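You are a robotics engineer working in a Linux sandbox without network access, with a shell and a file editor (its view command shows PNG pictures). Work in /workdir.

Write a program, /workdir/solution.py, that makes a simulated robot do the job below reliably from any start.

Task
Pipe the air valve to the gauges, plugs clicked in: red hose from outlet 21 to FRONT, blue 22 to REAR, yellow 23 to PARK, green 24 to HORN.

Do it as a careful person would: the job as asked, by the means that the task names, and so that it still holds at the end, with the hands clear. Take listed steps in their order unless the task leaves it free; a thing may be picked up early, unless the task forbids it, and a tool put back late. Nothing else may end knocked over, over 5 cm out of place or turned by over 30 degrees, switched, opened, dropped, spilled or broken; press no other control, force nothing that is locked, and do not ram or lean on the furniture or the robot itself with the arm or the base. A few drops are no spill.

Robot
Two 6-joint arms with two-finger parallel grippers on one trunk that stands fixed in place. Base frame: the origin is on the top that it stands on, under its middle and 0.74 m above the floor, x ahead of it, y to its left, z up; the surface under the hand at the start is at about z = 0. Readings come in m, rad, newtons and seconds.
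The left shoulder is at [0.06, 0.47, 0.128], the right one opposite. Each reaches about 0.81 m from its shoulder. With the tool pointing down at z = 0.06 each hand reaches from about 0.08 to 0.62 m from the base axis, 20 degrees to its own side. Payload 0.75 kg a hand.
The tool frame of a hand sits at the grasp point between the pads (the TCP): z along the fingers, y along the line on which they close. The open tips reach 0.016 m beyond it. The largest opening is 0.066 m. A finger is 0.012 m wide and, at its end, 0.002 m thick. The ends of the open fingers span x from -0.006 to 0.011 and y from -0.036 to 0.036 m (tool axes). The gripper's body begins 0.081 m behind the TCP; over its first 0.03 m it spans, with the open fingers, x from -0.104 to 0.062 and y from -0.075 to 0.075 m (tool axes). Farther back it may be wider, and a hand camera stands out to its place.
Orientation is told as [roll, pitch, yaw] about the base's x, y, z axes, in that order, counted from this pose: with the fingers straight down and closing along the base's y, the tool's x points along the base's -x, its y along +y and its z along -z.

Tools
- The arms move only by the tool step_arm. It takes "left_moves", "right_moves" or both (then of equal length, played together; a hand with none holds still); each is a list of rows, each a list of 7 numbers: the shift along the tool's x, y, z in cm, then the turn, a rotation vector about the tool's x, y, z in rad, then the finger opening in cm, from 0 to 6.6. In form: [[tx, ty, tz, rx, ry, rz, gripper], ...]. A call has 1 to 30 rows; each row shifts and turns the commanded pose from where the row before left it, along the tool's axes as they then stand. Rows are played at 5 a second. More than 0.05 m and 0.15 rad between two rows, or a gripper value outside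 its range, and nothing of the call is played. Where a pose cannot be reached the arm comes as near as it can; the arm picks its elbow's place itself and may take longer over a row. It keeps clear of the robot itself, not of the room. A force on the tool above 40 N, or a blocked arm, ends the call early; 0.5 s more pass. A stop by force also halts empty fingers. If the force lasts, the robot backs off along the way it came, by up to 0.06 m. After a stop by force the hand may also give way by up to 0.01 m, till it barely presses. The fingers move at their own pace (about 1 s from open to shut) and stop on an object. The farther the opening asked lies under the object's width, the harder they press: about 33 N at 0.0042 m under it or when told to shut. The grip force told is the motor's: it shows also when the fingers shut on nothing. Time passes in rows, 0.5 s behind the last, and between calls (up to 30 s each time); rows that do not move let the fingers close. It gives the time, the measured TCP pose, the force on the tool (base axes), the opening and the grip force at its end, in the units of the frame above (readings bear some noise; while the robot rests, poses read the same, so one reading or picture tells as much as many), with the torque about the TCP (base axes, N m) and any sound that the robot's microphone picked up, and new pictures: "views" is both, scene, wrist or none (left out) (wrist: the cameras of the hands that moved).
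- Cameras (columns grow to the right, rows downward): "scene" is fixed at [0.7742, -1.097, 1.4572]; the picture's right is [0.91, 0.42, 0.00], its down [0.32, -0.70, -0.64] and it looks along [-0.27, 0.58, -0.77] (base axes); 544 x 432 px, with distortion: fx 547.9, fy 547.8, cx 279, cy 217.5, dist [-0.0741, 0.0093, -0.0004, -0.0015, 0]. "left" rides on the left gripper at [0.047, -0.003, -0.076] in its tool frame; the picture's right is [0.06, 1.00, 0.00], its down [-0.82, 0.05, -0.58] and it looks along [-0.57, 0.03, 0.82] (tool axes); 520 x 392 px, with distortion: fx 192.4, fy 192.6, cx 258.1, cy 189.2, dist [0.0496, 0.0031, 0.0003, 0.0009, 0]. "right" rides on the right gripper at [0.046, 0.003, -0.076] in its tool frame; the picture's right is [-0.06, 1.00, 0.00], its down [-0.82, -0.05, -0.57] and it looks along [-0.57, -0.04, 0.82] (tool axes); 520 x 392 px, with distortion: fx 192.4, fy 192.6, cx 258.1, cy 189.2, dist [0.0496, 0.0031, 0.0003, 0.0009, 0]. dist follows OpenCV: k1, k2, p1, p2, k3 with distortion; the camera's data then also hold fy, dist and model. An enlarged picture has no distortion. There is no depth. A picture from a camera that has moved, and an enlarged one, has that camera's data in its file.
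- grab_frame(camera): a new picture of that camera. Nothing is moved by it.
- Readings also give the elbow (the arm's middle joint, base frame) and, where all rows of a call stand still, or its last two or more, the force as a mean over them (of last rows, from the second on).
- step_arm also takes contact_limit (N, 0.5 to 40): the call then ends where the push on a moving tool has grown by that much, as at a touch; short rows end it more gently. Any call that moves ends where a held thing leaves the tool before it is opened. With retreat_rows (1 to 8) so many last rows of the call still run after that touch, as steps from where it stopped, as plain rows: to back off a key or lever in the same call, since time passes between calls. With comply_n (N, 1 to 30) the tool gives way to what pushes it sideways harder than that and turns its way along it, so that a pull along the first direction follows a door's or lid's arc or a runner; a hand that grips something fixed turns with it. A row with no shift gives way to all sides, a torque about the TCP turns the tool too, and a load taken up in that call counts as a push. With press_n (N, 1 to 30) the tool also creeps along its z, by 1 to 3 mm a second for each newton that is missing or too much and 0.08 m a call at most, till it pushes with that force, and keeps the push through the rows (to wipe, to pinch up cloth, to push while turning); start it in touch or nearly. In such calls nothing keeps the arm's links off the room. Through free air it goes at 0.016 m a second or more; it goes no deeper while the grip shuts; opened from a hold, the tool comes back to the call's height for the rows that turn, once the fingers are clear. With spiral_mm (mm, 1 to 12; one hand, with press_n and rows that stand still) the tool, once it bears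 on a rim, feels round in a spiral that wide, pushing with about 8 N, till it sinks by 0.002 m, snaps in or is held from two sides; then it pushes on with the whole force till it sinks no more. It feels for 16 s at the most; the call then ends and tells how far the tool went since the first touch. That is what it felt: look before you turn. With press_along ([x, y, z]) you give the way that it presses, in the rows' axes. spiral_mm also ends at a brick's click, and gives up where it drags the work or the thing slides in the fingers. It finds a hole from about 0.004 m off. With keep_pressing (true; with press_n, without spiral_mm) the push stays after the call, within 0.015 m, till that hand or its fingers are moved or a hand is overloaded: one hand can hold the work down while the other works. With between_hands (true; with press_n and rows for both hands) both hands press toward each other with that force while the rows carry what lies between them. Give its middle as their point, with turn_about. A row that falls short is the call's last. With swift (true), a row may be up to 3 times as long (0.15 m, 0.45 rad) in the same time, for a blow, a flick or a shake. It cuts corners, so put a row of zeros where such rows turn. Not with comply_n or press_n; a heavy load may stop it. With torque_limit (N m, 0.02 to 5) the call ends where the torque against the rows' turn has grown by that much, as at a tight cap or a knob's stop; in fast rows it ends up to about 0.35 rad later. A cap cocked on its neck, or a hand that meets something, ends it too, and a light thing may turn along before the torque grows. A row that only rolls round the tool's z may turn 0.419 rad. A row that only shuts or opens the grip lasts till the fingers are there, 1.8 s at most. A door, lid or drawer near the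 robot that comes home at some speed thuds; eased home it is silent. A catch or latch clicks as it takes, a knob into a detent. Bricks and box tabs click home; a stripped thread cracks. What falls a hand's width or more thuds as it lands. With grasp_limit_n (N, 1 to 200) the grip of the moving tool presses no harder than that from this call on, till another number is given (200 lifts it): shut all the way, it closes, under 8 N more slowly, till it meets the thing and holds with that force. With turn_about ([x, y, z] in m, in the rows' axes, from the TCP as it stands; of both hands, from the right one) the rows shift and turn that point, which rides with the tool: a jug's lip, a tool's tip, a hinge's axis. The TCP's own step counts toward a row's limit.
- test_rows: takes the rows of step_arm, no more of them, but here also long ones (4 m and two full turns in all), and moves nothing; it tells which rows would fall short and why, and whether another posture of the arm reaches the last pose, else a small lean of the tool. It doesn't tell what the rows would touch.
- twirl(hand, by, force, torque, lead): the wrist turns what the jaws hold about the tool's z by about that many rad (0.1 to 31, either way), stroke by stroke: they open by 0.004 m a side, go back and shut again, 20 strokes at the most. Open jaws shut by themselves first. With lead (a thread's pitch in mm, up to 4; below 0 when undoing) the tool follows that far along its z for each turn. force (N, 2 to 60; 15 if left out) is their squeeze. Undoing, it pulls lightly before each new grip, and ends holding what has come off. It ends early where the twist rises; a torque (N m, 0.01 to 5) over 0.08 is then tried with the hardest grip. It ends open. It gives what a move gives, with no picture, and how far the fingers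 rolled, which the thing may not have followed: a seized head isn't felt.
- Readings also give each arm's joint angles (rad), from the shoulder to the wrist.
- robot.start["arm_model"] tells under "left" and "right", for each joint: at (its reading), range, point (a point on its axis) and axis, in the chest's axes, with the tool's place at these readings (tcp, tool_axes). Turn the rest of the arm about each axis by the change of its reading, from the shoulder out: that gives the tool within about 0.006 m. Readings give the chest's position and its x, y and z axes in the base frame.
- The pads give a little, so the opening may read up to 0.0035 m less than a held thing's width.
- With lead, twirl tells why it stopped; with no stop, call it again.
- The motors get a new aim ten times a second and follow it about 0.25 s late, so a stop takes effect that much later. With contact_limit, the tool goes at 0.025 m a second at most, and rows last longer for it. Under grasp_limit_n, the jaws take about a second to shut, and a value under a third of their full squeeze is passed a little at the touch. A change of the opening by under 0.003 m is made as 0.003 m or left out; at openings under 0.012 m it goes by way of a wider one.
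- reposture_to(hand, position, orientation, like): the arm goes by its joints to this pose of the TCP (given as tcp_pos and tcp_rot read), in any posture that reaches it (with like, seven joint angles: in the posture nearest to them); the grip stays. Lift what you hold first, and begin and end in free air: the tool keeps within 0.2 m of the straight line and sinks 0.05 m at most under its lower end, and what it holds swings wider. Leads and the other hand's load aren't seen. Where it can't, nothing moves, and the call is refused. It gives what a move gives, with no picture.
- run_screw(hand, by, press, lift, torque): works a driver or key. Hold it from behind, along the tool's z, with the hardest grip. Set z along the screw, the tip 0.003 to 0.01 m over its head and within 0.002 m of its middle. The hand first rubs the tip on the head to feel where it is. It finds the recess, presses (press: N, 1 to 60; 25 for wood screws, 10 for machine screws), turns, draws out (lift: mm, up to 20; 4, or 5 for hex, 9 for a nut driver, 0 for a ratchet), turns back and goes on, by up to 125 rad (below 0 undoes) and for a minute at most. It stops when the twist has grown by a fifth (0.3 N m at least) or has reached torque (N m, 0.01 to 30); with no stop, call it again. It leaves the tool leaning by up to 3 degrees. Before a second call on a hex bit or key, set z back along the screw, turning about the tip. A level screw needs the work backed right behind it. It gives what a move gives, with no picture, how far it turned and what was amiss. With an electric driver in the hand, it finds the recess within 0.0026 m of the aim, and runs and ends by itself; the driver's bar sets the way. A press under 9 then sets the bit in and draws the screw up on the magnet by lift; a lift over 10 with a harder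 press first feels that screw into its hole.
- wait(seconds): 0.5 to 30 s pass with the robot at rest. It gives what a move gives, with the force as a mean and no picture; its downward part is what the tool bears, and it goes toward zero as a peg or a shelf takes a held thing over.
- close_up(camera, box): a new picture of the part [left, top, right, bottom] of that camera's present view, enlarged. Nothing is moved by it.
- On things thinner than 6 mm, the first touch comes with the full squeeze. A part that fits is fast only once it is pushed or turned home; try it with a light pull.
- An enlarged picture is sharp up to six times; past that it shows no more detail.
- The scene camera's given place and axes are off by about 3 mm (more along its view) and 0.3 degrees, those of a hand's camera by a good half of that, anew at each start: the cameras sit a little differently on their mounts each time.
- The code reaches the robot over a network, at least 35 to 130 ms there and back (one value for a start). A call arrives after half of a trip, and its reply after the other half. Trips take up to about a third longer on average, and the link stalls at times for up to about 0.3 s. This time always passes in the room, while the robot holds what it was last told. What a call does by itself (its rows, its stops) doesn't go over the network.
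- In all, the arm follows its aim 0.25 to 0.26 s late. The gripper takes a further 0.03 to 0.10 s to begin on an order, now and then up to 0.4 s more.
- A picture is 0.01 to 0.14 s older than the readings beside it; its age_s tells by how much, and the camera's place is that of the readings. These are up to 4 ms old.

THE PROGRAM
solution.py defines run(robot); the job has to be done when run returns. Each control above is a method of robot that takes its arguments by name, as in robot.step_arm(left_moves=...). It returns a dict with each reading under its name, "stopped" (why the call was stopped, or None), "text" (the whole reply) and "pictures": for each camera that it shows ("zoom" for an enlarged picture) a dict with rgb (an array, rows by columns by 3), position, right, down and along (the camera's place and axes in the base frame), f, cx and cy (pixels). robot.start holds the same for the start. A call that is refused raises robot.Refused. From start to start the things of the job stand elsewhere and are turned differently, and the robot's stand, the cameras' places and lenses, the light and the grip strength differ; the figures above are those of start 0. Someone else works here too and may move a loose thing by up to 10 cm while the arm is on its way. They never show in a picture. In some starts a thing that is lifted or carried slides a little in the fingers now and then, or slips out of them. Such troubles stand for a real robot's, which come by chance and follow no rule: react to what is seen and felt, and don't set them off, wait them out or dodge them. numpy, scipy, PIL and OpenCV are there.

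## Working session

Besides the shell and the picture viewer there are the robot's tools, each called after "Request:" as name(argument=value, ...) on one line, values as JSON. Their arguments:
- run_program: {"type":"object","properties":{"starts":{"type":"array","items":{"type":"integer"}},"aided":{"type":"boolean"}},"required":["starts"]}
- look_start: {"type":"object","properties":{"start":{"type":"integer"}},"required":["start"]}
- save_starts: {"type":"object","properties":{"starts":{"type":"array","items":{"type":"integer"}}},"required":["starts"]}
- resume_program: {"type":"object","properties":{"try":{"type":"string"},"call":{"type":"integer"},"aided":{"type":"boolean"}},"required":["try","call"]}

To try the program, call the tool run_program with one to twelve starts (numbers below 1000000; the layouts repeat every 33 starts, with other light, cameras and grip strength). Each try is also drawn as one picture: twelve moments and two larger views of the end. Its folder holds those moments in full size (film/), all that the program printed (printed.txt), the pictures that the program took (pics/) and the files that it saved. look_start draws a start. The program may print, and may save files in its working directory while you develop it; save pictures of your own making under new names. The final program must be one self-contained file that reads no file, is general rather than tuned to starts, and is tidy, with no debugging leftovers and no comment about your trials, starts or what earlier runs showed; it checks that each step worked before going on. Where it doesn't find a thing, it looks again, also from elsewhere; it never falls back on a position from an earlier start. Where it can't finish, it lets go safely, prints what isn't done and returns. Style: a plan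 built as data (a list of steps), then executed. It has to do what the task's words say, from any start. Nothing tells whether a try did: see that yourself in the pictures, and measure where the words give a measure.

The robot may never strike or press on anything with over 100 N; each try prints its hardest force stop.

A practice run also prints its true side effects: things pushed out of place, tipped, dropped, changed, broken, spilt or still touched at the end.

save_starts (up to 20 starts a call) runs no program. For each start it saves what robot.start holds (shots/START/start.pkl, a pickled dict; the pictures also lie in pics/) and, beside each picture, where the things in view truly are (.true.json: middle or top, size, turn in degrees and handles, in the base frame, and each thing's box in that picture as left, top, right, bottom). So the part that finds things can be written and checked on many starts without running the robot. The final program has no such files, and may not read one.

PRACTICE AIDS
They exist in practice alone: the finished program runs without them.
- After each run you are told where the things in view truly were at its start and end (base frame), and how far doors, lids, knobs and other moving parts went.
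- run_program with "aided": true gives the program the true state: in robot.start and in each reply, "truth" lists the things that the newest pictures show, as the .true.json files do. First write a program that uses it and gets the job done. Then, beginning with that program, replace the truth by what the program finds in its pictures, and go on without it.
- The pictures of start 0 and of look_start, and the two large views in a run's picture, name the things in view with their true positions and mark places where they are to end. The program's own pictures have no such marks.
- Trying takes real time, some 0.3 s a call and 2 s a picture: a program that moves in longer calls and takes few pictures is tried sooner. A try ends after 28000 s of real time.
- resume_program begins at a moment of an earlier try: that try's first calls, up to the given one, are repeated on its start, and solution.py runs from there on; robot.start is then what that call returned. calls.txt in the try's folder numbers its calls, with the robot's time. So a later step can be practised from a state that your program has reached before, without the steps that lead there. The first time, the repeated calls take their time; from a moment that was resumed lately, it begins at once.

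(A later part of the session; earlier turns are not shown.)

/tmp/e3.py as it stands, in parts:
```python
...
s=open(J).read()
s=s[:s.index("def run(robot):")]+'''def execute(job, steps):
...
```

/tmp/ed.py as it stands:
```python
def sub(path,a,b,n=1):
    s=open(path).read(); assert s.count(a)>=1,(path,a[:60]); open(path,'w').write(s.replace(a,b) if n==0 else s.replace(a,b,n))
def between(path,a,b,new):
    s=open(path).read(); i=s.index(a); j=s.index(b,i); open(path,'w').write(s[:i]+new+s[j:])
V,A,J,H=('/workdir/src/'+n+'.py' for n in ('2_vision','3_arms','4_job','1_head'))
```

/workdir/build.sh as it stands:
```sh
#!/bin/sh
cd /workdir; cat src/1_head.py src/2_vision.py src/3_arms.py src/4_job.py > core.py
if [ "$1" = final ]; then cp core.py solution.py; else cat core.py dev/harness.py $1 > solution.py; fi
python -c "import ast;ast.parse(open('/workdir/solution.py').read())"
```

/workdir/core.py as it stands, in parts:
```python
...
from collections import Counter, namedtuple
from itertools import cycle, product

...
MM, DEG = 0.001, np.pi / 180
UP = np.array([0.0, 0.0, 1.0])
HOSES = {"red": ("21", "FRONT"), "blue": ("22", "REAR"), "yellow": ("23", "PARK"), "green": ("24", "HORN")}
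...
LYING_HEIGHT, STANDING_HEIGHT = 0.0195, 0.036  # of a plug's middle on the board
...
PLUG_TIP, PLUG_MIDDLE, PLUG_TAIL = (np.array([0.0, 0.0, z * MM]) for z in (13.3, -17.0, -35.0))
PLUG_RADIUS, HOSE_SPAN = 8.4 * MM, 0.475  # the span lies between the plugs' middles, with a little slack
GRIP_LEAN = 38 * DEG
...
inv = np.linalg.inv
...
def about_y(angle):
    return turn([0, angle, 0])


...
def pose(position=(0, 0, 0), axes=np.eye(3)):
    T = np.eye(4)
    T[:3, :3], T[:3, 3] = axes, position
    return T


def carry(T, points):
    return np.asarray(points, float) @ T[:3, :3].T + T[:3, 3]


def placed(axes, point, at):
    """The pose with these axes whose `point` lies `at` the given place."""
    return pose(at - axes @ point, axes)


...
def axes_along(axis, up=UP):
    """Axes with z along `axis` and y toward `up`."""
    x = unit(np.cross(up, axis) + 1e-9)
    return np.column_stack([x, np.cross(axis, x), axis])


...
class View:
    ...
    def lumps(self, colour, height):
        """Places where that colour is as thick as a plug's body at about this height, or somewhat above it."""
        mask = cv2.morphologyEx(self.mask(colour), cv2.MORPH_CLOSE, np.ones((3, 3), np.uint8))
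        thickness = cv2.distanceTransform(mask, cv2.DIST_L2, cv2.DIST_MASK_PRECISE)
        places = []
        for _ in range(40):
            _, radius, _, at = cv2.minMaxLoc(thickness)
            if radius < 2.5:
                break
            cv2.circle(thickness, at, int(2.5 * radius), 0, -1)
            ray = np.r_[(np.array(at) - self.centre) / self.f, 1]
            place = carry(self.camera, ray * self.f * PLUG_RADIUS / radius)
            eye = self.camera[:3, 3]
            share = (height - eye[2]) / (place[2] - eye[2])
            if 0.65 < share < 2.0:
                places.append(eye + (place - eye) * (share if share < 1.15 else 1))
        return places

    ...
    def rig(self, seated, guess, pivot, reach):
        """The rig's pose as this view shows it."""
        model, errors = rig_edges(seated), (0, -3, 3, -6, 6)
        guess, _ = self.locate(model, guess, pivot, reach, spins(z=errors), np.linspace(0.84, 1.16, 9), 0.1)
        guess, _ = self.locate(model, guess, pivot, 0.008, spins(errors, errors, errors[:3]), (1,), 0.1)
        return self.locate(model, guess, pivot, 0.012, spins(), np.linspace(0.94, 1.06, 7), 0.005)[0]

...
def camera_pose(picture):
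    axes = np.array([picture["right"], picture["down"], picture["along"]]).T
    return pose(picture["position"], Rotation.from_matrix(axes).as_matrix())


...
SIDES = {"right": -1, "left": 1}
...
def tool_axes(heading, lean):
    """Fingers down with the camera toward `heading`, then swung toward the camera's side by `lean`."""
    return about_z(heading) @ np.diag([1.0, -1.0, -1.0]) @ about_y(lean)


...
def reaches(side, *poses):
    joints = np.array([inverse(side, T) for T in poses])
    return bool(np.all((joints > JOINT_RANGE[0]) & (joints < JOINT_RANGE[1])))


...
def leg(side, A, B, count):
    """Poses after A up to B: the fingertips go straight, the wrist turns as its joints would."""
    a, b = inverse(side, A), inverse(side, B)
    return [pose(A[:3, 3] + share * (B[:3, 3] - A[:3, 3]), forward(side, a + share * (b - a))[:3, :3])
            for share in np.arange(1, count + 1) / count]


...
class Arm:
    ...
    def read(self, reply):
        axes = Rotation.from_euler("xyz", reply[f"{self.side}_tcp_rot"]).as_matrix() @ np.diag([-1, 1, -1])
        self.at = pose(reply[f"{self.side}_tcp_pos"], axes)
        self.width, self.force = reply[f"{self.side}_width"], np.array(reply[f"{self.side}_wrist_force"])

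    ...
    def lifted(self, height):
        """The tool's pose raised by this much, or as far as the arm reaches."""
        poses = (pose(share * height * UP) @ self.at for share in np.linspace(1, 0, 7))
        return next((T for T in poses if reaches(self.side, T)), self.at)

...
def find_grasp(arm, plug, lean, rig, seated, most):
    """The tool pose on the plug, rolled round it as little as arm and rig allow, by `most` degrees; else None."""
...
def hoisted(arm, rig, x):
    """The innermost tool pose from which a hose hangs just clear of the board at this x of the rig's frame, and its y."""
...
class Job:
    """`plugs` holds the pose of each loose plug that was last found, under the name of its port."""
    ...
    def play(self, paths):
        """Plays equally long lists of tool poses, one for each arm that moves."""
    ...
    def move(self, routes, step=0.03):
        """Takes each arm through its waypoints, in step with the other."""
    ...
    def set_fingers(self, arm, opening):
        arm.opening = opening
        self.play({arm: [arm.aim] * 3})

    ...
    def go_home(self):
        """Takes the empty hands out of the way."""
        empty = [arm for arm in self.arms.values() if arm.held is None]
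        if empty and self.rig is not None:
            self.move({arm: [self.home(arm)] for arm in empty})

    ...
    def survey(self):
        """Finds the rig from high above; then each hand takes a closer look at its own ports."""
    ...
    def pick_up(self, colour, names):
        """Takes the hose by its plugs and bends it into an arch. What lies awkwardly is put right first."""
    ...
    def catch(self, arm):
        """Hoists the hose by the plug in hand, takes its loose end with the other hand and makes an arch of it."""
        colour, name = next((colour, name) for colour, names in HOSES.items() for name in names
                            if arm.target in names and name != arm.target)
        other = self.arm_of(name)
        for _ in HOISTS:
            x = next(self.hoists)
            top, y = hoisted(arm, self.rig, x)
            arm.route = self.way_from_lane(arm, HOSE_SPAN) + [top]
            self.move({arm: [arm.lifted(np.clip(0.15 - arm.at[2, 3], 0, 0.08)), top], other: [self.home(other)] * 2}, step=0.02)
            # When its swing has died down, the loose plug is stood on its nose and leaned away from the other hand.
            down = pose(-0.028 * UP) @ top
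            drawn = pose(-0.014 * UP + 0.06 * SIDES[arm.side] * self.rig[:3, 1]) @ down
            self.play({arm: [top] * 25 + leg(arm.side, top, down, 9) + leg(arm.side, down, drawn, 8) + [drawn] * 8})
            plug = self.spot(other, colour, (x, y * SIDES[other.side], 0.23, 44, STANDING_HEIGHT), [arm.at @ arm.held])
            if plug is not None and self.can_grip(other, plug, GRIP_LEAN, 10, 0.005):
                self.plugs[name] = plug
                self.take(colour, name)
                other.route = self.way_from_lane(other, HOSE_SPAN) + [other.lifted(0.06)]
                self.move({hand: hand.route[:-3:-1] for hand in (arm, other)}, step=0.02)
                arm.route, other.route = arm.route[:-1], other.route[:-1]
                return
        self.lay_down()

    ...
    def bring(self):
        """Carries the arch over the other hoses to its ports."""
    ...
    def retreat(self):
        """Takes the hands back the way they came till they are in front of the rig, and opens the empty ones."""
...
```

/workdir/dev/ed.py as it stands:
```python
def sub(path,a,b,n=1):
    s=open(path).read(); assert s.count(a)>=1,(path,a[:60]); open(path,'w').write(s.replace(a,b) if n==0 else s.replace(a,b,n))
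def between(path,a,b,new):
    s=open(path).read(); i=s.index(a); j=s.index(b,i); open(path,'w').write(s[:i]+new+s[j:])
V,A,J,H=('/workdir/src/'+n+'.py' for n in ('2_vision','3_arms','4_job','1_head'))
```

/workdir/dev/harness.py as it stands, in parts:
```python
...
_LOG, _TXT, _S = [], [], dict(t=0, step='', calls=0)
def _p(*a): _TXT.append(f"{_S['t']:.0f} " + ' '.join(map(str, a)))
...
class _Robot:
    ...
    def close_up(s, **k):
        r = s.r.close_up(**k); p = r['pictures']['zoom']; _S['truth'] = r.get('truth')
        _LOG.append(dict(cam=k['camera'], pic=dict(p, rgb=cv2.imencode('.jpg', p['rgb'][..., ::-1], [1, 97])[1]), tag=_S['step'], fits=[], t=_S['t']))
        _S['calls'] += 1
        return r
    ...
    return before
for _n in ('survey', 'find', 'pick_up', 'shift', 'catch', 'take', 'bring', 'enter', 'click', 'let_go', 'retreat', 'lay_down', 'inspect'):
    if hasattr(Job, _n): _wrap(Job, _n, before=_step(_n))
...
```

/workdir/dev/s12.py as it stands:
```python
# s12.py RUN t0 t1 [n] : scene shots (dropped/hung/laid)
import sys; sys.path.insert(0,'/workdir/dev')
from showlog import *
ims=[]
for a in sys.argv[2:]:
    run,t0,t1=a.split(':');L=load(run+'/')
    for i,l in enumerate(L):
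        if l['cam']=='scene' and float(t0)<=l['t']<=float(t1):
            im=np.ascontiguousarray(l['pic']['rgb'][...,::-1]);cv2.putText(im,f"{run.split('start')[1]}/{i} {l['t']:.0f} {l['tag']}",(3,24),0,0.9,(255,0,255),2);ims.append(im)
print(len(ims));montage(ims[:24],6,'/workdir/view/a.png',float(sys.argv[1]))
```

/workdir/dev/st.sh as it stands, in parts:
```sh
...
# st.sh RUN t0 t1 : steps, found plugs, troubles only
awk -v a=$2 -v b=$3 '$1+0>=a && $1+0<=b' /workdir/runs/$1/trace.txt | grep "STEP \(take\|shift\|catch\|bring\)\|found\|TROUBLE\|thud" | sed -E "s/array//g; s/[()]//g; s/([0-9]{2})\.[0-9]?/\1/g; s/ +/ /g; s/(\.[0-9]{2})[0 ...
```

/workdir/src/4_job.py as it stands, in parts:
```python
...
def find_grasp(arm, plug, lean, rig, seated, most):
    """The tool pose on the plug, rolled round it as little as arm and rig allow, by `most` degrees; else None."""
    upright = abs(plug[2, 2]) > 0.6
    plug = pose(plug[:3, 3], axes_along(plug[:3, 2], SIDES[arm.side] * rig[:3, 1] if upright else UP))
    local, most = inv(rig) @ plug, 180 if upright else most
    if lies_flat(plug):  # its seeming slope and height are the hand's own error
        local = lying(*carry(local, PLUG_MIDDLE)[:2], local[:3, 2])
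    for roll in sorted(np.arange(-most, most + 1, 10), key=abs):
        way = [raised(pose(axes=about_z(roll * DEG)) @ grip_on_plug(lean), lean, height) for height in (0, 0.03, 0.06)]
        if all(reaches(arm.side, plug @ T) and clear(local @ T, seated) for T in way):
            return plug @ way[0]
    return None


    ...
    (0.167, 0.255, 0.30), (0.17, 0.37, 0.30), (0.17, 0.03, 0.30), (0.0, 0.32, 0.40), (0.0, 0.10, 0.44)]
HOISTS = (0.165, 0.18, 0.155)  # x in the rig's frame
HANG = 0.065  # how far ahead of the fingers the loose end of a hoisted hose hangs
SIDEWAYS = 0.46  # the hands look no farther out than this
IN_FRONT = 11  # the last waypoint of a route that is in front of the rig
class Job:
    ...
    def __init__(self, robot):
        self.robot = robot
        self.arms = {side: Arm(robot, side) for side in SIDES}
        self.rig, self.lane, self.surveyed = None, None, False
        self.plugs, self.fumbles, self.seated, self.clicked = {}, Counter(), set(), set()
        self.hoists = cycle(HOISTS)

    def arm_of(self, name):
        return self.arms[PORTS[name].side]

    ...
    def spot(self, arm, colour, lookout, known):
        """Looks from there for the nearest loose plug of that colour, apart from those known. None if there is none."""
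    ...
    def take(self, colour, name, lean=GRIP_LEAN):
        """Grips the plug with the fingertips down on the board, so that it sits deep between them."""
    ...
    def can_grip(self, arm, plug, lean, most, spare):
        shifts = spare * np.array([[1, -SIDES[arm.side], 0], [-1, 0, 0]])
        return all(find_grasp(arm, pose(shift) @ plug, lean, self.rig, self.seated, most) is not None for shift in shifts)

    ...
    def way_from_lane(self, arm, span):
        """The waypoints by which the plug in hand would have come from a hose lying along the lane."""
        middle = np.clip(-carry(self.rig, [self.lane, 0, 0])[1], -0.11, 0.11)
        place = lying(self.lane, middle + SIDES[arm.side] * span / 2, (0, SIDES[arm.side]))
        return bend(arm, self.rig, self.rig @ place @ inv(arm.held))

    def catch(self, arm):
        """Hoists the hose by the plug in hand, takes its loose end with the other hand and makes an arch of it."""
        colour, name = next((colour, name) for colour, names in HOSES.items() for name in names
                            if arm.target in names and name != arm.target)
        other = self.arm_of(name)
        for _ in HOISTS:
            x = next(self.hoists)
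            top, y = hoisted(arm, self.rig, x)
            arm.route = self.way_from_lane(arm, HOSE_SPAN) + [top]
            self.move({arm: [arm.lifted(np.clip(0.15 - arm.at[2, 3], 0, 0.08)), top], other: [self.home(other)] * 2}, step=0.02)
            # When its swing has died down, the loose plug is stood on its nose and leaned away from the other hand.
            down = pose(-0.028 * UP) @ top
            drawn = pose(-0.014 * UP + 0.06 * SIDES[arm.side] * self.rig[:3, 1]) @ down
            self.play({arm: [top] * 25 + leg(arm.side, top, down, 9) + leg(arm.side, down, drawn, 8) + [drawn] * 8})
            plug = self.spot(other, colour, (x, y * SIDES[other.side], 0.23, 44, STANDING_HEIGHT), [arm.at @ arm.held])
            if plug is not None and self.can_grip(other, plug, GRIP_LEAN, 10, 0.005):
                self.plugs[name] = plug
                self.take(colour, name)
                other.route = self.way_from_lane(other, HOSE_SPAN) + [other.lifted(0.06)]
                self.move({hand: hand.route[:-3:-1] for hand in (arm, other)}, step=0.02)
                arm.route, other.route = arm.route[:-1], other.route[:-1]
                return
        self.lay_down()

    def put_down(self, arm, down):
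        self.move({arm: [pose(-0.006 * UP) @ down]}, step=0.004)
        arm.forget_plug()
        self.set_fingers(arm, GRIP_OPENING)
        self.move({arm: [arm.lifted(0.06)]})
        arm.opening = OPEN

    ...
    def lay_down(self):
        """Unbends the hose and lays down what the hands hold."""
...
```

View /workdir/view/a.png

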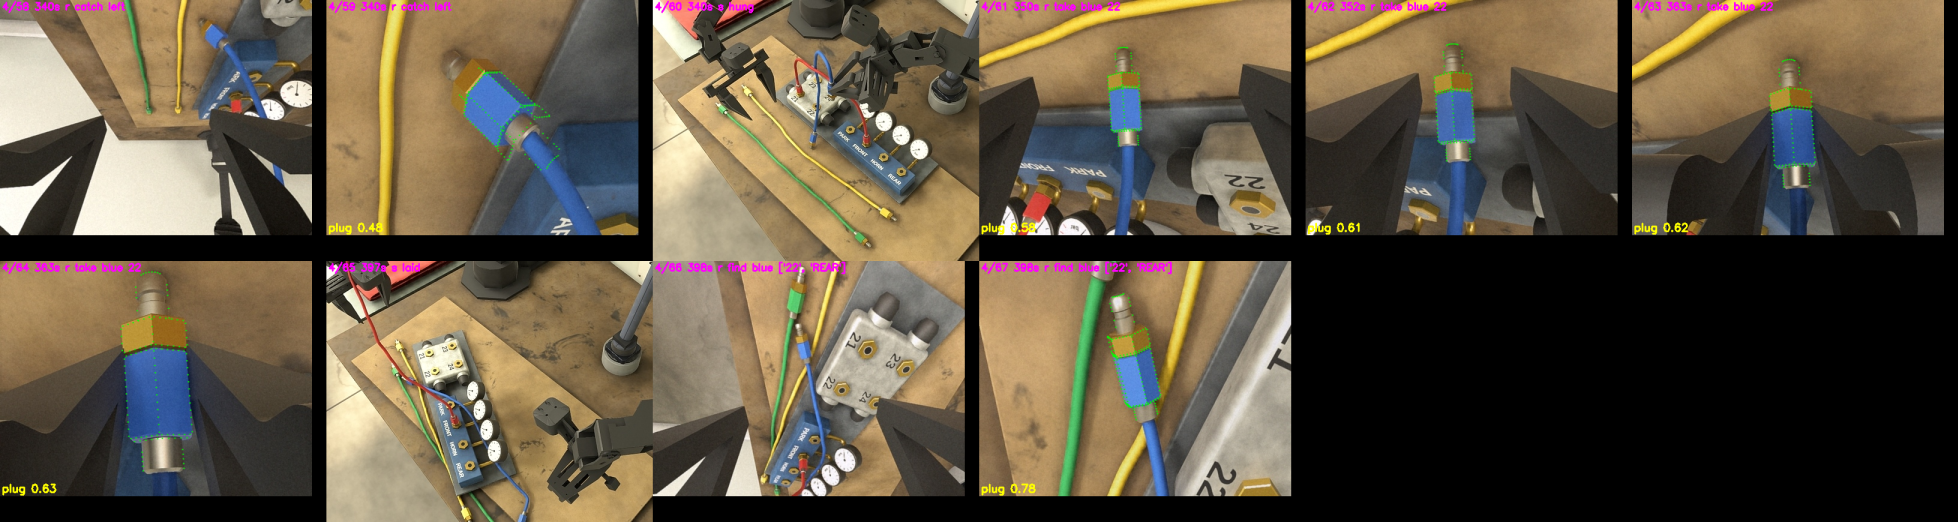

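```bash
cd /workdir/dev && cat > c15.py <<'E'
from h1 import *
class A:
    def __init__(s,side): s.side=side
# base-frame y (holder-outward, cm): innermost tool y for the holder; outermost plug y for the catcher
for X in (0.40,0.43,0.46,0.49):
    o=[]
    for h,lean,z in ((90,-55,.424),(110,-55,.424),(125,-55,.424),(110,-40,.43),(125,-40,.43),(140,-40,.43),(140,-25,.44),(160,-25,.44)):
        ys=[y for y in np.arange(-0.2,0.5,0.01) if reaches('left',pose((X,y,z),tool_axes(h*DEG,lean*DEG)))]
        o.append(f'h{h}/{lean}:{round(min(ys)*100) if ys else None}')
    W=pose((X-0.17,0,0.059));c=[]
    for tilt in (0,30,45,60,75,90):
        ax=axes_along(np.array([0,-np.sin(tilt*DEG+.001),-np.cos(tilt*DEG)]))
        ok=[y for y in np.arange(-0.4,0.3,0.01) if find_grasp(A('right'),W@placed(ax,PLUG_TIP,np.array([0.17,y,0.0195-0.059])),GRIP_LEAN,W,set(),10) is not None]
        c.append(f't{tilt}:{round(max(ok)*100) if ok else None}')
    print(X,*o,'|',*c)
for X,Y in ((0.35,0.35),(0.40,0.35),(0.45,0.35),(0.40,0.25),(0.45,0.25)):
    print(X,Y,[(h,lean,round(max([z for z in np.arange(0.2,0.9,0.01) if reaches('left',pose((X,Y,z),tool_axes(h*DEG,lean*DEG)))] or [0]),2)) for h,lean in ((90,-55),(125,-55),(125,-40),(90,-80))])
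E
python c15.py
```

```text
0.4 h90/-55:3 h110/-55:-1 h125/-55:-2 h110/-40:10 h125/-40:8 h140/-40:8 h140/-25:22 h160/-25:22 | t0:21 t30:10 t45:4 t60:-3 t75:-8 t90:-13
0.43 h90/-55:8 h110/-55:1 h125/-55:0 h110/-40:14 h125/-40:11 h140/-40:11 h140/-25:26 h160/-25:26 | t0:19 t30:9 t45:3 t60:-5 t75:-10 t90:-15
0.46 h90/-55:13 h110/-55:5 h125/-55:3 h110/-40:19 h125/-40:15 h140/-40:14 h140/-25:35 h160/-25:32 | t0:18 t30:7 t45:1 t60:-8 t75:-13 t90:-17
0.49 h90/-55:22 h110/-55:9 h125/-55:6 h110/-40:28 h125/-40:21 h140/-40:18 h140/-25:None h160/-25:None | t0:16 t30:5 t45:0 t60:-10 t75:-15 t90:-20
0.35 0.35 [(90, -55, np.float64(0.53)), (125, -55, np.float64(0.58)), (125, -40, np.float64(0.53)), (90, -80, np.float64(0.61))]
0.4 0.35 [(90, -55, np.float64(0.5)), (125, -55, np.float64(0.56)), (125, -40, np.float64(0.51)), (90, -80, np.float64(0.58))]
0.45 0.35 [(90, -55, np.float64(0.46)), (125, -55, np.float64(0.53)), (125, -40, np.float64(0.48)), (90, -80, np.float64(0.54))]
0.4 0.25 [(90, -55, np.float64(0.5)), (125, -55, np.float64(0.55)), (125, -40, np.float64(0.5)), (90, -80, np.float64(0.58))]
0.45 0.25 [(90, -55, np.float64(0.46)), (125, -55, np.float64(0.52)), (125, -40, np.float64(0.47)), (90, -80, np.float64(0.54))]
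```

```bash
cd /workdir && for r in runs/039* runs/040*; do echo "== $r"; grep "TRUTH hung\|TRUTH laid\|STEP catch\|STEP bring" $r/trace.txt | sed -E "s/array//g; s/[]()[]//g; s/([0-9])\.[0-9]?/\1/g; s/ +/ /g; s/ call [0-9]+//; s/STEP //; s/TRUTH //; s/ pic [0-9]+//; s/ ,/,/g; s/, /,/g" | awk '$1<1100{$1="";print}' | tr '\n' ';' | cut -c1-1100; echo; done
```

```text
== runs/039_start5
 catch right; hung 176,-43,321,180,-0,-24; laid 147,-233,-39,134,250,-40;

== runs/040_start14
 bring; catch right; hung 179,-140,310,147,26,-23; hung 194,-160,310,191,-87,-24; hung 170,-132,310,187,-72,-25; laid 166,-359,-37,210,-61,-39; catch right; laid 170,-365,-38,210,-61,-38; laid 170,-365,-38,210,-61,-38; laid 170,-365,-38,210,-61,-38; laid 68,-214,-30,206,220,-39; catch left; hung 240,-129,-28,192,-59,313; hung 207,-166,-28,170,-99,311; catch left; hung 206,-142,-29,177,-78,312; catch left; hung 227,-120,-28,192,-58,312; hung 224,-130,-28,170,-98,312; hung 211,-130,-29,177,-79,312; laid 190,-124,-38,163,140,-36; catch left; hung 262,-49,-41,190,-54,313; catch left; hung 263,-77,-41,167,-93,312; hung 263,-80,-42,176,-74,313; hung 263,6,-40,190,-54,313; catch left; hung 263,-60,-41,166,-93,312; hung 261,-35,-41,176,-74,312; catch left; hung 271,-45,-42,191,-54,310; hung 229,-69,-33,166,-92,310; hung 267,-76,-43,175,-73,310; laid 282,-80,-49,117,141,-37; catch left; hung 118,-83,-30,191,-57,311; bring; bring; catch left; hung 151,-205,-17,166,-96,314;

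== runs/040_start19
 bring; catch left; hung 163,6,-22,178,128,304; bring; bring; catch right; hung 192,-150,314,181,-100,-22; hung 166,-81,314,181,-100,-22; hung 176,-100,313,168,-90,-28; laid 134,-207,-39,197,-49,-39; catch right; hung 190,-151,313,87,-165,-20; hung 166,-83,313,87,-165,-20; hung 176,-101,313,87,-165,-20; laid 142,-189,-38,90,-177,-37; catch right; hung 191,-150,315,127,-171,-25; hung 165,-82,315,105,-109,-22; hung 175,-102,314,104,-111,-25; laid 153,-173,-37,128,-127,-38; catch right; hung 191,-154,319,108,-198,-16; hung 165,-84,318,82,-160,-23; hung 175,-105,317,105,-134,-22; laid 138,-203,-39,99,-151,-38; catch right; hung 189,-150,316,126,-157,-25; hung 162,-81,316,119,-118,-22; hung 173,-101,317,119,-118,-22; laid 144,-194,-38,129,-120,-39; laid 138,-172,-36,130,-120,-39;

== runs/040_start2
 catch left; hung 167,79,-25,176,132,306; catch left; hung 193,57,-22,191,154,307; bring; bring; catch right; hung 168,27,316,4,86,5; hung 177,7,314,5,86,5; hung 193,-12,316,30,95,18; laid 154,-163,-40,-6,113,-17; catch right; hung 162,29,318,-10,27,-7; hung 174,6,318,48,-31,-15; hung 188,-14,317,57,-57,-15; laid 163,-212,-35,67,-34,-21; catch right; hung 169,25,316,24,-21,-14; hung 179,6,316,37,-26,-14; hung 192,-15,317,52,-32,-14; laid 144,-155,-39,25,-25,-29; laid 144,-155,-39,25,-25,-29;

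== runs/040_start24
 bring; catch right; hung 176,-158,302,188,-104,-28; hung 191,-180,303,192,-106,-25; hung 170,-151,303,181,-103,-27; laid 120,-367,-38,176,-103,-38; catch right; hung 175,-154,299,179,-99,-28; bring; bring; catch right; hung 191,-177,303,178,-71,-24; hung 167,-147,304,174,-67,-25; hung 176,-157,303,157,-46,-22; bring; bring; catch left; hung 175,-44,-24,194,27,313; hung 156,-95,-25,170,-34,310; hung 157,-79,-22,177,-14,310; bring;

== runs/040_start27
 bring; catch left; hung 184,-104,-21,179,-25,308; bring; bring; catch left; hung 204,-85,-24,192,-4,316; hung 161,-62,-26,168,-35,313; hung 164,-124,-22,175,-26,312; bring; bring; catch right; hung 184,-337,343,186,-280,-22; hung 166,-298,320,246,-205,-34; hung 175,-348,321,142,-332,-25; catch right; hung 189,-351,325,217,-290,-23; hung 167,-297,319,173,-230,-23; hung 174,-348,319,205,-274,-23; catch right; hung 183,-349,336,211,-266,-22; hung 167,-294,315,194,-215,-23; catch right; hung 180,-346,310,193,-270,-23; hung 187,-346,337,193,-276,-22; hung 166,-296,314,196,-217,-23; laid 220,-257,-790,307,-427,-792; laid 220,-257,-790,307,-427,-792; laid 220,-257,-790,307,-427,-792; laid 220,-257,-790,307,-427,-792; laid 220,-257,-790,307,-427,-792;

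== runs/040_start7
 bring; catch left; hung 188,1,-23,182,81,322; bring; bring; catch left; hung 101,-12,-22,190,101,326; catch left; hung 106,-5,-22,168,73,324; bring; bring; bring; catch left; hung 219,10,-22,178,81,331; catch left; hung 209,84,-25,190,102,331; bring; laid 144,-232,-40,158,265,-39; laid 144,-232,-40,158,265,-39; laid 166,-194,-40,194,296,-40; bring;
```

```bash
cd /workdir/dev && python - <<'E'
from ed import *
between(J,'def hoisted(','# ---------------------------------------------------------------- the job','''def hoisted(arm, rig, x):
    """Two tool poses at this x of the rig's frame, from which a hose hangs.

    From the first it hangs clear of the rig. The second is the innermost from which it hangs just clear of the board.
    """
    outward = SIDES[arm.side]
    axes = rig[:3, :3] @ tool_axes(outward * 115 * DEG, -55 * DEG)
    ahead = carry(rig, [x, 0, 0])[0]
    high = [pose((ahead, 0.3 * outward, z), axes) for z in np.arange(0.56, 0.42, -0.01)]
    inner = [pose((ahead, y * outward, 0.424), axes) for y in np.arange(-0.02, 0.3, 0.01)]
    return [next((T for T in poses if reaches(arm.side, T)), poses[-1]) for poses in (high, inner)]


''')
E
cat > x11.py <<'E'
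exec(open('/dev/null').read()) if 0 else None
def _shot(job, tag):
    R = job.robot; keep = _S['step']; _S['step'] = tag
    sc = R.start['pictures']['scene']; c = carry(inv(camera_pose(sc)), job.rig[:3, 3] + [0.10, 0, 0.12]); c = c[:2] / c[2] * sc['f'] + [sc['cx'], sc['cy']]
    x, y = np.clip(c - [150, 119], 0, [544 - 300, 432 - 238])
    R.close_up(camera='scene', box=[int(x), int(y), int(x) + 300, int(y) + 238])
    P = sorted([t for t in _S.get('truth') or [] if t['name'] == 'red hose plug'], key=lambda t: t['centre'][2])
    _p('TRUTH', tag, 'pic', len(_LOG) - 1, [(np.array(t['centre']) * 1000, t.get('tilt'), t.get('yaw')) for t in P])
    _S['step'] = keep
def _run(robot):
    job = Job(robot); _S['job'] = job
    job.survey(); job.pick_up('red', ['21', 'FRONT']); job.bring()
    side = 'left' if job.rig[1, 3] < 0.05 else 'right'
    arm = job.arms[side]; other = job.arms['right' if side == 'left' else 'left']; out = SIDES[side]
    other.held = None; job.set_fingers(other, 3.0); job.retreat(); job.go_home()
    for trial, seq in enumerate([[(0, .025, 0), (.05, .03, 0), (.10, .035, 0), (.15, .04, 0), (.20, .05, 0), (.25, .07, 0), (.30, .10, 0)],
                                 [(0, .025, 0), (.05, .035, 5), (.10, .05, 10), (.15, .07, 20), (.20, .09, 30), (.25, .12, 40), (.30, .16, 50)],
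                                 [(0, .025, 0), (.05, .025, 5), (.10, .025, 10), (.15, .025, 20), (.20, .025, 30)]]):
        high, top = hoisted(arm, job.rig, 0.175)
        job.move({arm: [high, top]}, step=0.015); job.play({arm: [top] * 20}); _shot(job, f'top{trial}')
        for D, h, a in seq:
            job.move({arm: [pose([0, out * D, -h]) @ top @ pose(axes=about_y(a * DEG))]}, step=0.005); job.play({arm: [arm.aim] * 5}); _shot(job, f'D{D} h{h} a{a}')
E
cd /workdir && ./build.sh dev/x11.py
```

```text
(no output)
```

Request:
run_program(starts=[0,10], aided=true)

```text
start 0: the program ran to its end; ended at 203 s after 110 calls; force stops 0; side effects: air red hose b is still touched; picture: runs/043_start0/film.png
truly, at the start (base frame, m): red air hose middle [0.403, 0.028, 0.016]; red hose plug middle [0.418, -0.225, 0.019], turned -86.0 degrees; red hose plug middle [0.39, 0.281, 0.019], turned -85.0 degrees; blue air hose middle [0.483, 0.033, 0.016]; blue hose plug middle [0.498, -0.22, 0.019], turned -86.0 degrees; blue hose plug middle [0.47, 0.286, 0.019], turned -85.0 degrees; yellow air hose middle [0.367, -0.038, 0.016]; yellow hose plug middle [0.381, -0.291, 0.019], turned -86.0 degrees; yellow hose plug middle [0.353, 0.215, 0.019], turned -85.0 degrees; green air hose middle [0.446, -0.033, 0.016]; green hose plug middle [0.461, -0.286, 0.019], turned -86.0 degrees; green hose plug middle [0.433, 0.22, 0.019], turned -85.0 degrees; air valve test rig middle [0.26, -0.012, 0.058], turned 93.0 degrees; air valve job board middle [0.347, -0.007, 0.006], turned 93.0 degrees
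truly, at the end (base frame, m): red air hose middle [0.474, 0.068, 0.258]; red hose plug middle [0.499, -0.044, 0.037], turned 131.0 degrees; red hose plug middle [0.426, 0.202, 0.384], turned 132.0 degrees; blue air hose middle [0.49, 0.032, 0.016]; blue hose plug middle [0.498, -0.221, 0.019], turned -89.0 degrees; blue hose plug middle [0.47, 0.285, 0.019], turned -82.0 degrees; yellow air hose middle [0.368, -0.038, 0.016]; yellow hose plug middle [0.381, -0.291, 0.019], turned -85.0 degrees; yellow hose plug middle [0.353, 0.215, 0.019], turned -86.0 degrees; green air hose middle [0.438, -0.032, 0.016]; green hose plug middle [0.461, -0.284, 0.019], turned -81.0 degrees; green hose plug middle [0.432, 0.222, 0.019], turned -88.0 degrees; air valve job board middle [0.347, -0.007, 0.006], turned 93.0 degrees; air valve test rig middle [0.26, -0.012, 0.058], turned 93.0 degrees
seated 0 real 352

start 10: the program ran to its end; ended at 59 s after 30 calls; force stops 0; side effects: none; picture: runs/043_start10/film.png
truly, at the start (base frame, m): red air hose middle [0.382, 0.184, 0.016]; red hose plug middle [0.379, -0.07, 0.019], turned -90.0 degrees; red hose plug middle [0.387, 0.437, 0.019], turned -89.0 degrees; blue air hose middle [0.462, 0.182, 0.016]; blue hose plug middle [0.459, -0.071, 0.019], turned -90.0 degrees; blue hose plug middle [0.467, 0.436, 0.019], turned -89.0 degrees; yellow air hose middle [0.341, 0.12, 0.016]; yellow hose plug middle [0.338, -0.133, 0.019], turned -90.0 degrees; yellow hose plug middle [0.346, 0.374, 0.019], turned -89.0 degrees; green air hose middle [0.421, 0.119, 0.016]; green hose plug middle [0.418, -0.134, 0.019], turned -90.0 degrees; green hose plug middle [0.426, 0.372, 0.019], turned -89.0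 degrees; air valve test rig middle [0.237, 0.154, 0.058], turned 89.0 degrees; air valve job board middle [0.325, 0.153, 0.006], turned 89.0 degrees
truly, at the end (base frame, m): red air hose middle [0.381, 0.178, 0.016]; red hose plug middle [0.371, -0.076, 0.019], turned -93.0 degrees; red hose plug middle [0.387, 0.431, 0.019], turned -91.0 degrees; blue air hose middle [0.462, 0.182, 0.016]; blue hose plug middle [0.459, -0.071, 0.019], turned -91.0 degrees; blue hose plug middle [0.467, 0.436, 0.019], turned -89.0 degrees; yellow air hose middle [0.341, 0.12, 0.016]; yellow hose plug middle [0.338, -0.133, 0.019], turned -91.0 degrees; yellow hose plug middle [0.346, 0.374, 0.019], turned -89.0 degrees; green air hose middle [0.421, 0.119, 0.016]; green hose plug middle [0.418, -0.134, 0.019], turned -92.0 degrees; green hose plug middle [0.426, 0.372, 0.019], turned -89.0 degrees; air valve job board middle [0.325, 0.153, 0.006], turned 89.0 degrees; air valve test rig middle [0.237, 0.154, 0.058], turned 89.0 degrees
59s [shift right] the plug slipped out of the right hand
EXC Trouble('the plug slipped out of the right hand')
seated 0 real 71
```

```bash
cd /workdir && grep "TRUTH\|UNREACH" runs/043_start0/trace.txt | sed -E "s/array//g; s/[]()[]//g; s/ +/ /g" | cut -c1-130; python dev/s12.py 0.55 043_start0:0:300
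```

```text
96 TRUTH top0 pic 16 447., 70., 49., 24, 134.0, 435., -2., 412., 5, 119.0
99 TRUTH D0 h0.025 a0 pic 17 490., -169., 36., 15, 125.0, 440., -6., 378., 5, 120.0
103 TRUTH D0.05 h0.03 a0 pic 18 487., -147., 35., 28, 121.0, 435., 43., 375., 5, 119.0
108 TRUTH D0.1 h0.035 a0 pic 19 485., -101., 35., 29, 121.0, 436., 93., 372., 6, 119.0
112 TRUTH D0.15 h0.04 a0 pic 20 484., -53., 35., 30, 121.0, 436., 145., 370., 6, 120.0
116 TRUTH D0.2 h0.05 a0 pic 21 483., -18., 34., 34, 121.0, 437., 194., 362., 7, 120.0
120 TRUTH D0.25 h0.07 a0 pic 22 482., 13., 31., 45, 128.0, 438., 245., 344., 7, 120.0
125 TRUTH D0.3 h0.1 a0 pic 23 482., 22., 30., 52, 123.0, 439., 296., 316., 8, 120.0
138 TRUTH top1 pic 24 489., -71., 37., 1, 128.0, 435., -3., 412., 2, 121.0
141 TRUTH D0 h0.025 a0 pic 25 449., -38., 33., 39, 125.0, 439., -6., 376., 2, 122.0
146 TRUTH D0.05 h0.035 a5 pic 26 449., -38., 33., 39, 125.0, 436., 43., 369., 4, 121.0
150 TRUTH D0.1 h0.05 a10 pic 27 449., -38., 33., 39, 125.0, 434., 95., 355., 8, 121.0
154 TRUTH D0.15 h0.07 a20 pic 28 449., -38., 33., 39, 125.0, 433., 147., 335., 17, 121.0
159 TRUTH D0.2 h0.09 a30 pic 29 449., -38., 33., 39, 125.0, 430., 200., 317., 27, 121.0
163 TRUTH D0.25 h0.12 a40 pic 30 449., -38., 33., 39, 125.0, 430., 252., 286., 36, 121.0
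168 TRUTH D0.3 h0.16 a50 pic 31 449., -38., 33., 39, 125.0, 427., 303., 246., 46, 121.0
182 TRUTH top2 pic 32 502., -54., 37., 2, 133.0, 436., -2., 411., 2, 124.0
185 TRUTH D0 h0.025 a0 pic 33 500., -49., 37., 1, 134.0, 441., -5., 376., 4, 132.0
189 TRUTH D0.05 h0.025 a5 pic 34 500., -49., 37., 1, 134.0, 435., 44., 376., 8, 131.0
194 TRUTH D0.1 h0.025 a10 pic 35 499., -44., 37., 1, 132.0, 434., 94., 379., 12, 132.0
198 TRUTH D0.15 h0.025 a20 pic 36 499., -45., 37., 1, 132.0, 429., 151., 386., 21, 132.0
203 TRUTH D0.2 h0.025 a30 pic 37 499., -44., 37., 1, 131.0, 426., 202., 384., 31, 132.0
23
```

View /workdir/view/a.png

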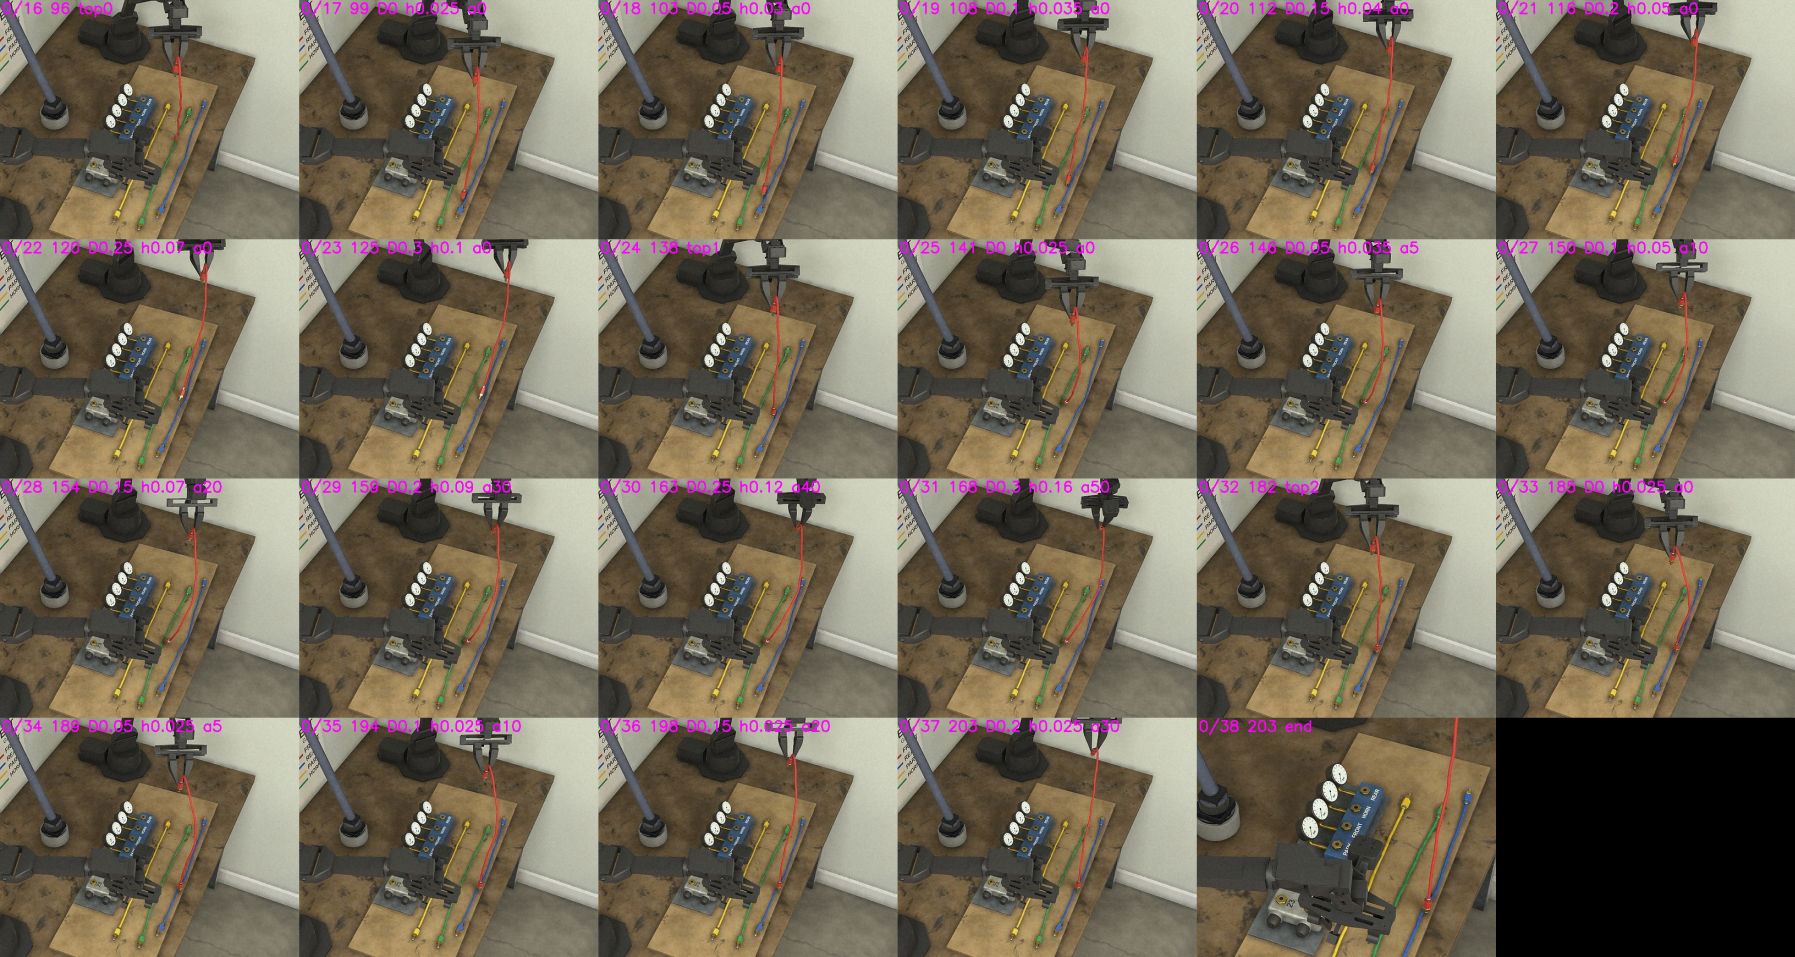

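```bash
cd /workdir/dev && python - <<'E'
from ed import *
between(J,'def hoisted(','# ---------------------------------------------------------------- the job','''def hoisted(arm, rig, x):
    """Two tool poses at this x of the rig's frame, from which a hose hangs.

    From the first it hangs clear of the rig. The second is the innermost from which it hangs just clear of the board.
    """
    outward = SIDES[arm.side]
    axes, ahead = tool_axes(outward * 110 * DEG, -55 * DEG), carry(rig, [x, -rig[1, 3], 0])[0]
    high = [pose((ahead, 0.3 * outward, z), axes) for z in np.arange(0.56, 0.43, -0.01)]
    inner = [pose((ahead, y * outward, 0.435), axes) for y in np.arange(-0.02, 0.3, 0.01)]
    return [next((T for T in poses if reaches(arm.side, T)), poses[-1]) for poses in (high, inner)]


''')
between(J,'HOISTS = (','SIDEWAYS =','''CATCH_X = 0.165  # where in the rig's frame a loose end is caught
TRAIL = 0.20  # how far the loose end of a hoisted hose trails behind the hand
''')
sub(J,"        self.hoists = cycle(HOISTS)\n","")
sub(H,"from itertools import cycle, product","from itertools import product")
sub(V,"if 0.65 < share < 2.0:","if 0.5 < share < 2.0:")
between(J,'    def catch(self, arm):','    def put_down(','''    def hoist(self, arm, x):
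        """Lifts the hose by the plug in hand and stands its loose plug on the board, leaning away from the other hand."""
        high, top = hoisted(arm, self.rig, x)
        down = pose(-0.035 * UP) @ top
        drawn = pose(0.17 * SIDES[arm.side] * self.rig[:3, 1] - 0.012 * UP) @ down
        arm.route = self.way_from_lane(arm, HOSE_SPAN) + [drawn]
        self.move({arm: [arm.lifted(np.clip(0.15 - arm.at[2, 3], 0, 0.08)), high, top]}, step=0.015)
        # Lowered slowly, the plug scrapes on the board till its swing has died down.
        self.play({arm: leg(arm.side, top, down, 40) + leg(arm.side, down, drawn, 16) + [drawn] * 4})

    def catch(self, arm):
        """Takes the loose end of the hose in hand with the other hand, and makes an arch of it."""
        colour, name = next((colour, name) for colour, names in HOSES.items() for name in names
                            if arm.target in names and name != arm.target)
        other, x = self.arm_of(name), CATCH_X
        for _ in range(4):
            self.go_home()
            self.hoist(arm, x)
            y = SIDES[other.side] * (inv(self.rig) @ arm.at)[1, 3] + TRAIL
            plug = self.spot(other, colour, (CATCH_X, y, 0.23, 44, STANDING_HEIGHT), [arm.at @ arm.held])
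            error = -0.015 if plug is None else carry(inv(self.rig) @ plug, PLUG_MIDDLE)[0] - CATCH_X
            if plug is not None and error > -0.04 and self.can_grip(other, plug, GRIP_LEAN, 20, 0.005):
                self.plugs[name] = plug
                self.take(colour, name)
                other.route = self.way_from_lane(other, HOSE_SPAN) + [other.lifted(0.06)]
                self.move({hand: hand.route[:-3:-1] for hand in (arm, other)}, step=0.02)
                arm.route, other.route = arm.route[:-1], other.route[:-1]
                return
            x = np.clip(x - error, 0.12, 0.21)
        self.lay_down()

''')
sub(J,"local, most = inv(rig) @ plug, 180 if upright else most","local, most = inv(rig) @ plug, (180 if lean != GRIP_LEAN else 40) if upright else most")
E
grep -n "upright" ../src/4_job.py
```

```text
42:    upright = abs(plug[2, 2]) > 0.6
43:    plug = pose(plug[:3, 3], axes_along(plug[:3, 2], SIDES[arm.side] * rig[:3, 1] if upright else UP))
44:    local, most = inv(rig) @ plug, (180 if lean != GRIP_LEAN else 40) if upright else most
55:    """The tool pose that holds its plug upright with the tip at this place of the rig's frame."""
75:    """Waypoints from the tool pose `down` on a lying plug to an upright plug in front of the rig."""
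78:    upright = nose_down(arm, rig, (0.13, 0.13 * outward, 0.07), outward * np.pi / 2)
80:    shift = carry(upright, tail) - carry(start, tail)
82:                            for T, s in zip(leg(arm.side, start, upright, 9), np.arange(1, 10) / 9)]
```

```bash
cd /workdir/dev && python - <<'E'
from ed import *
sub(J,"local, most = inv(rig) @ plug, (180 if lean != GRIP_LEAN else 40) if upright else most","local = inv(rig) @ plug")
sub(J,"self.can_grip(other, plug, GRIP_LEAN, 20, 0.005)","self.can_grip(other, plug, GRIP_LEAN, 10, 0.005)")
E
cd /workdir; sed -i 's/_S\[.t.\] > 1500/_S["t"] > 1300/' dev/inj.py; sed -i "s/for _n in ('survey', 'find', 'pick_up', 'shift', 'catch',/for _n in ('survey', 'find', 'pick_up', 'shift', 'catch',/" dev/harness.py; ./build.sh dev/inj.py
```

```text
(no output)
```

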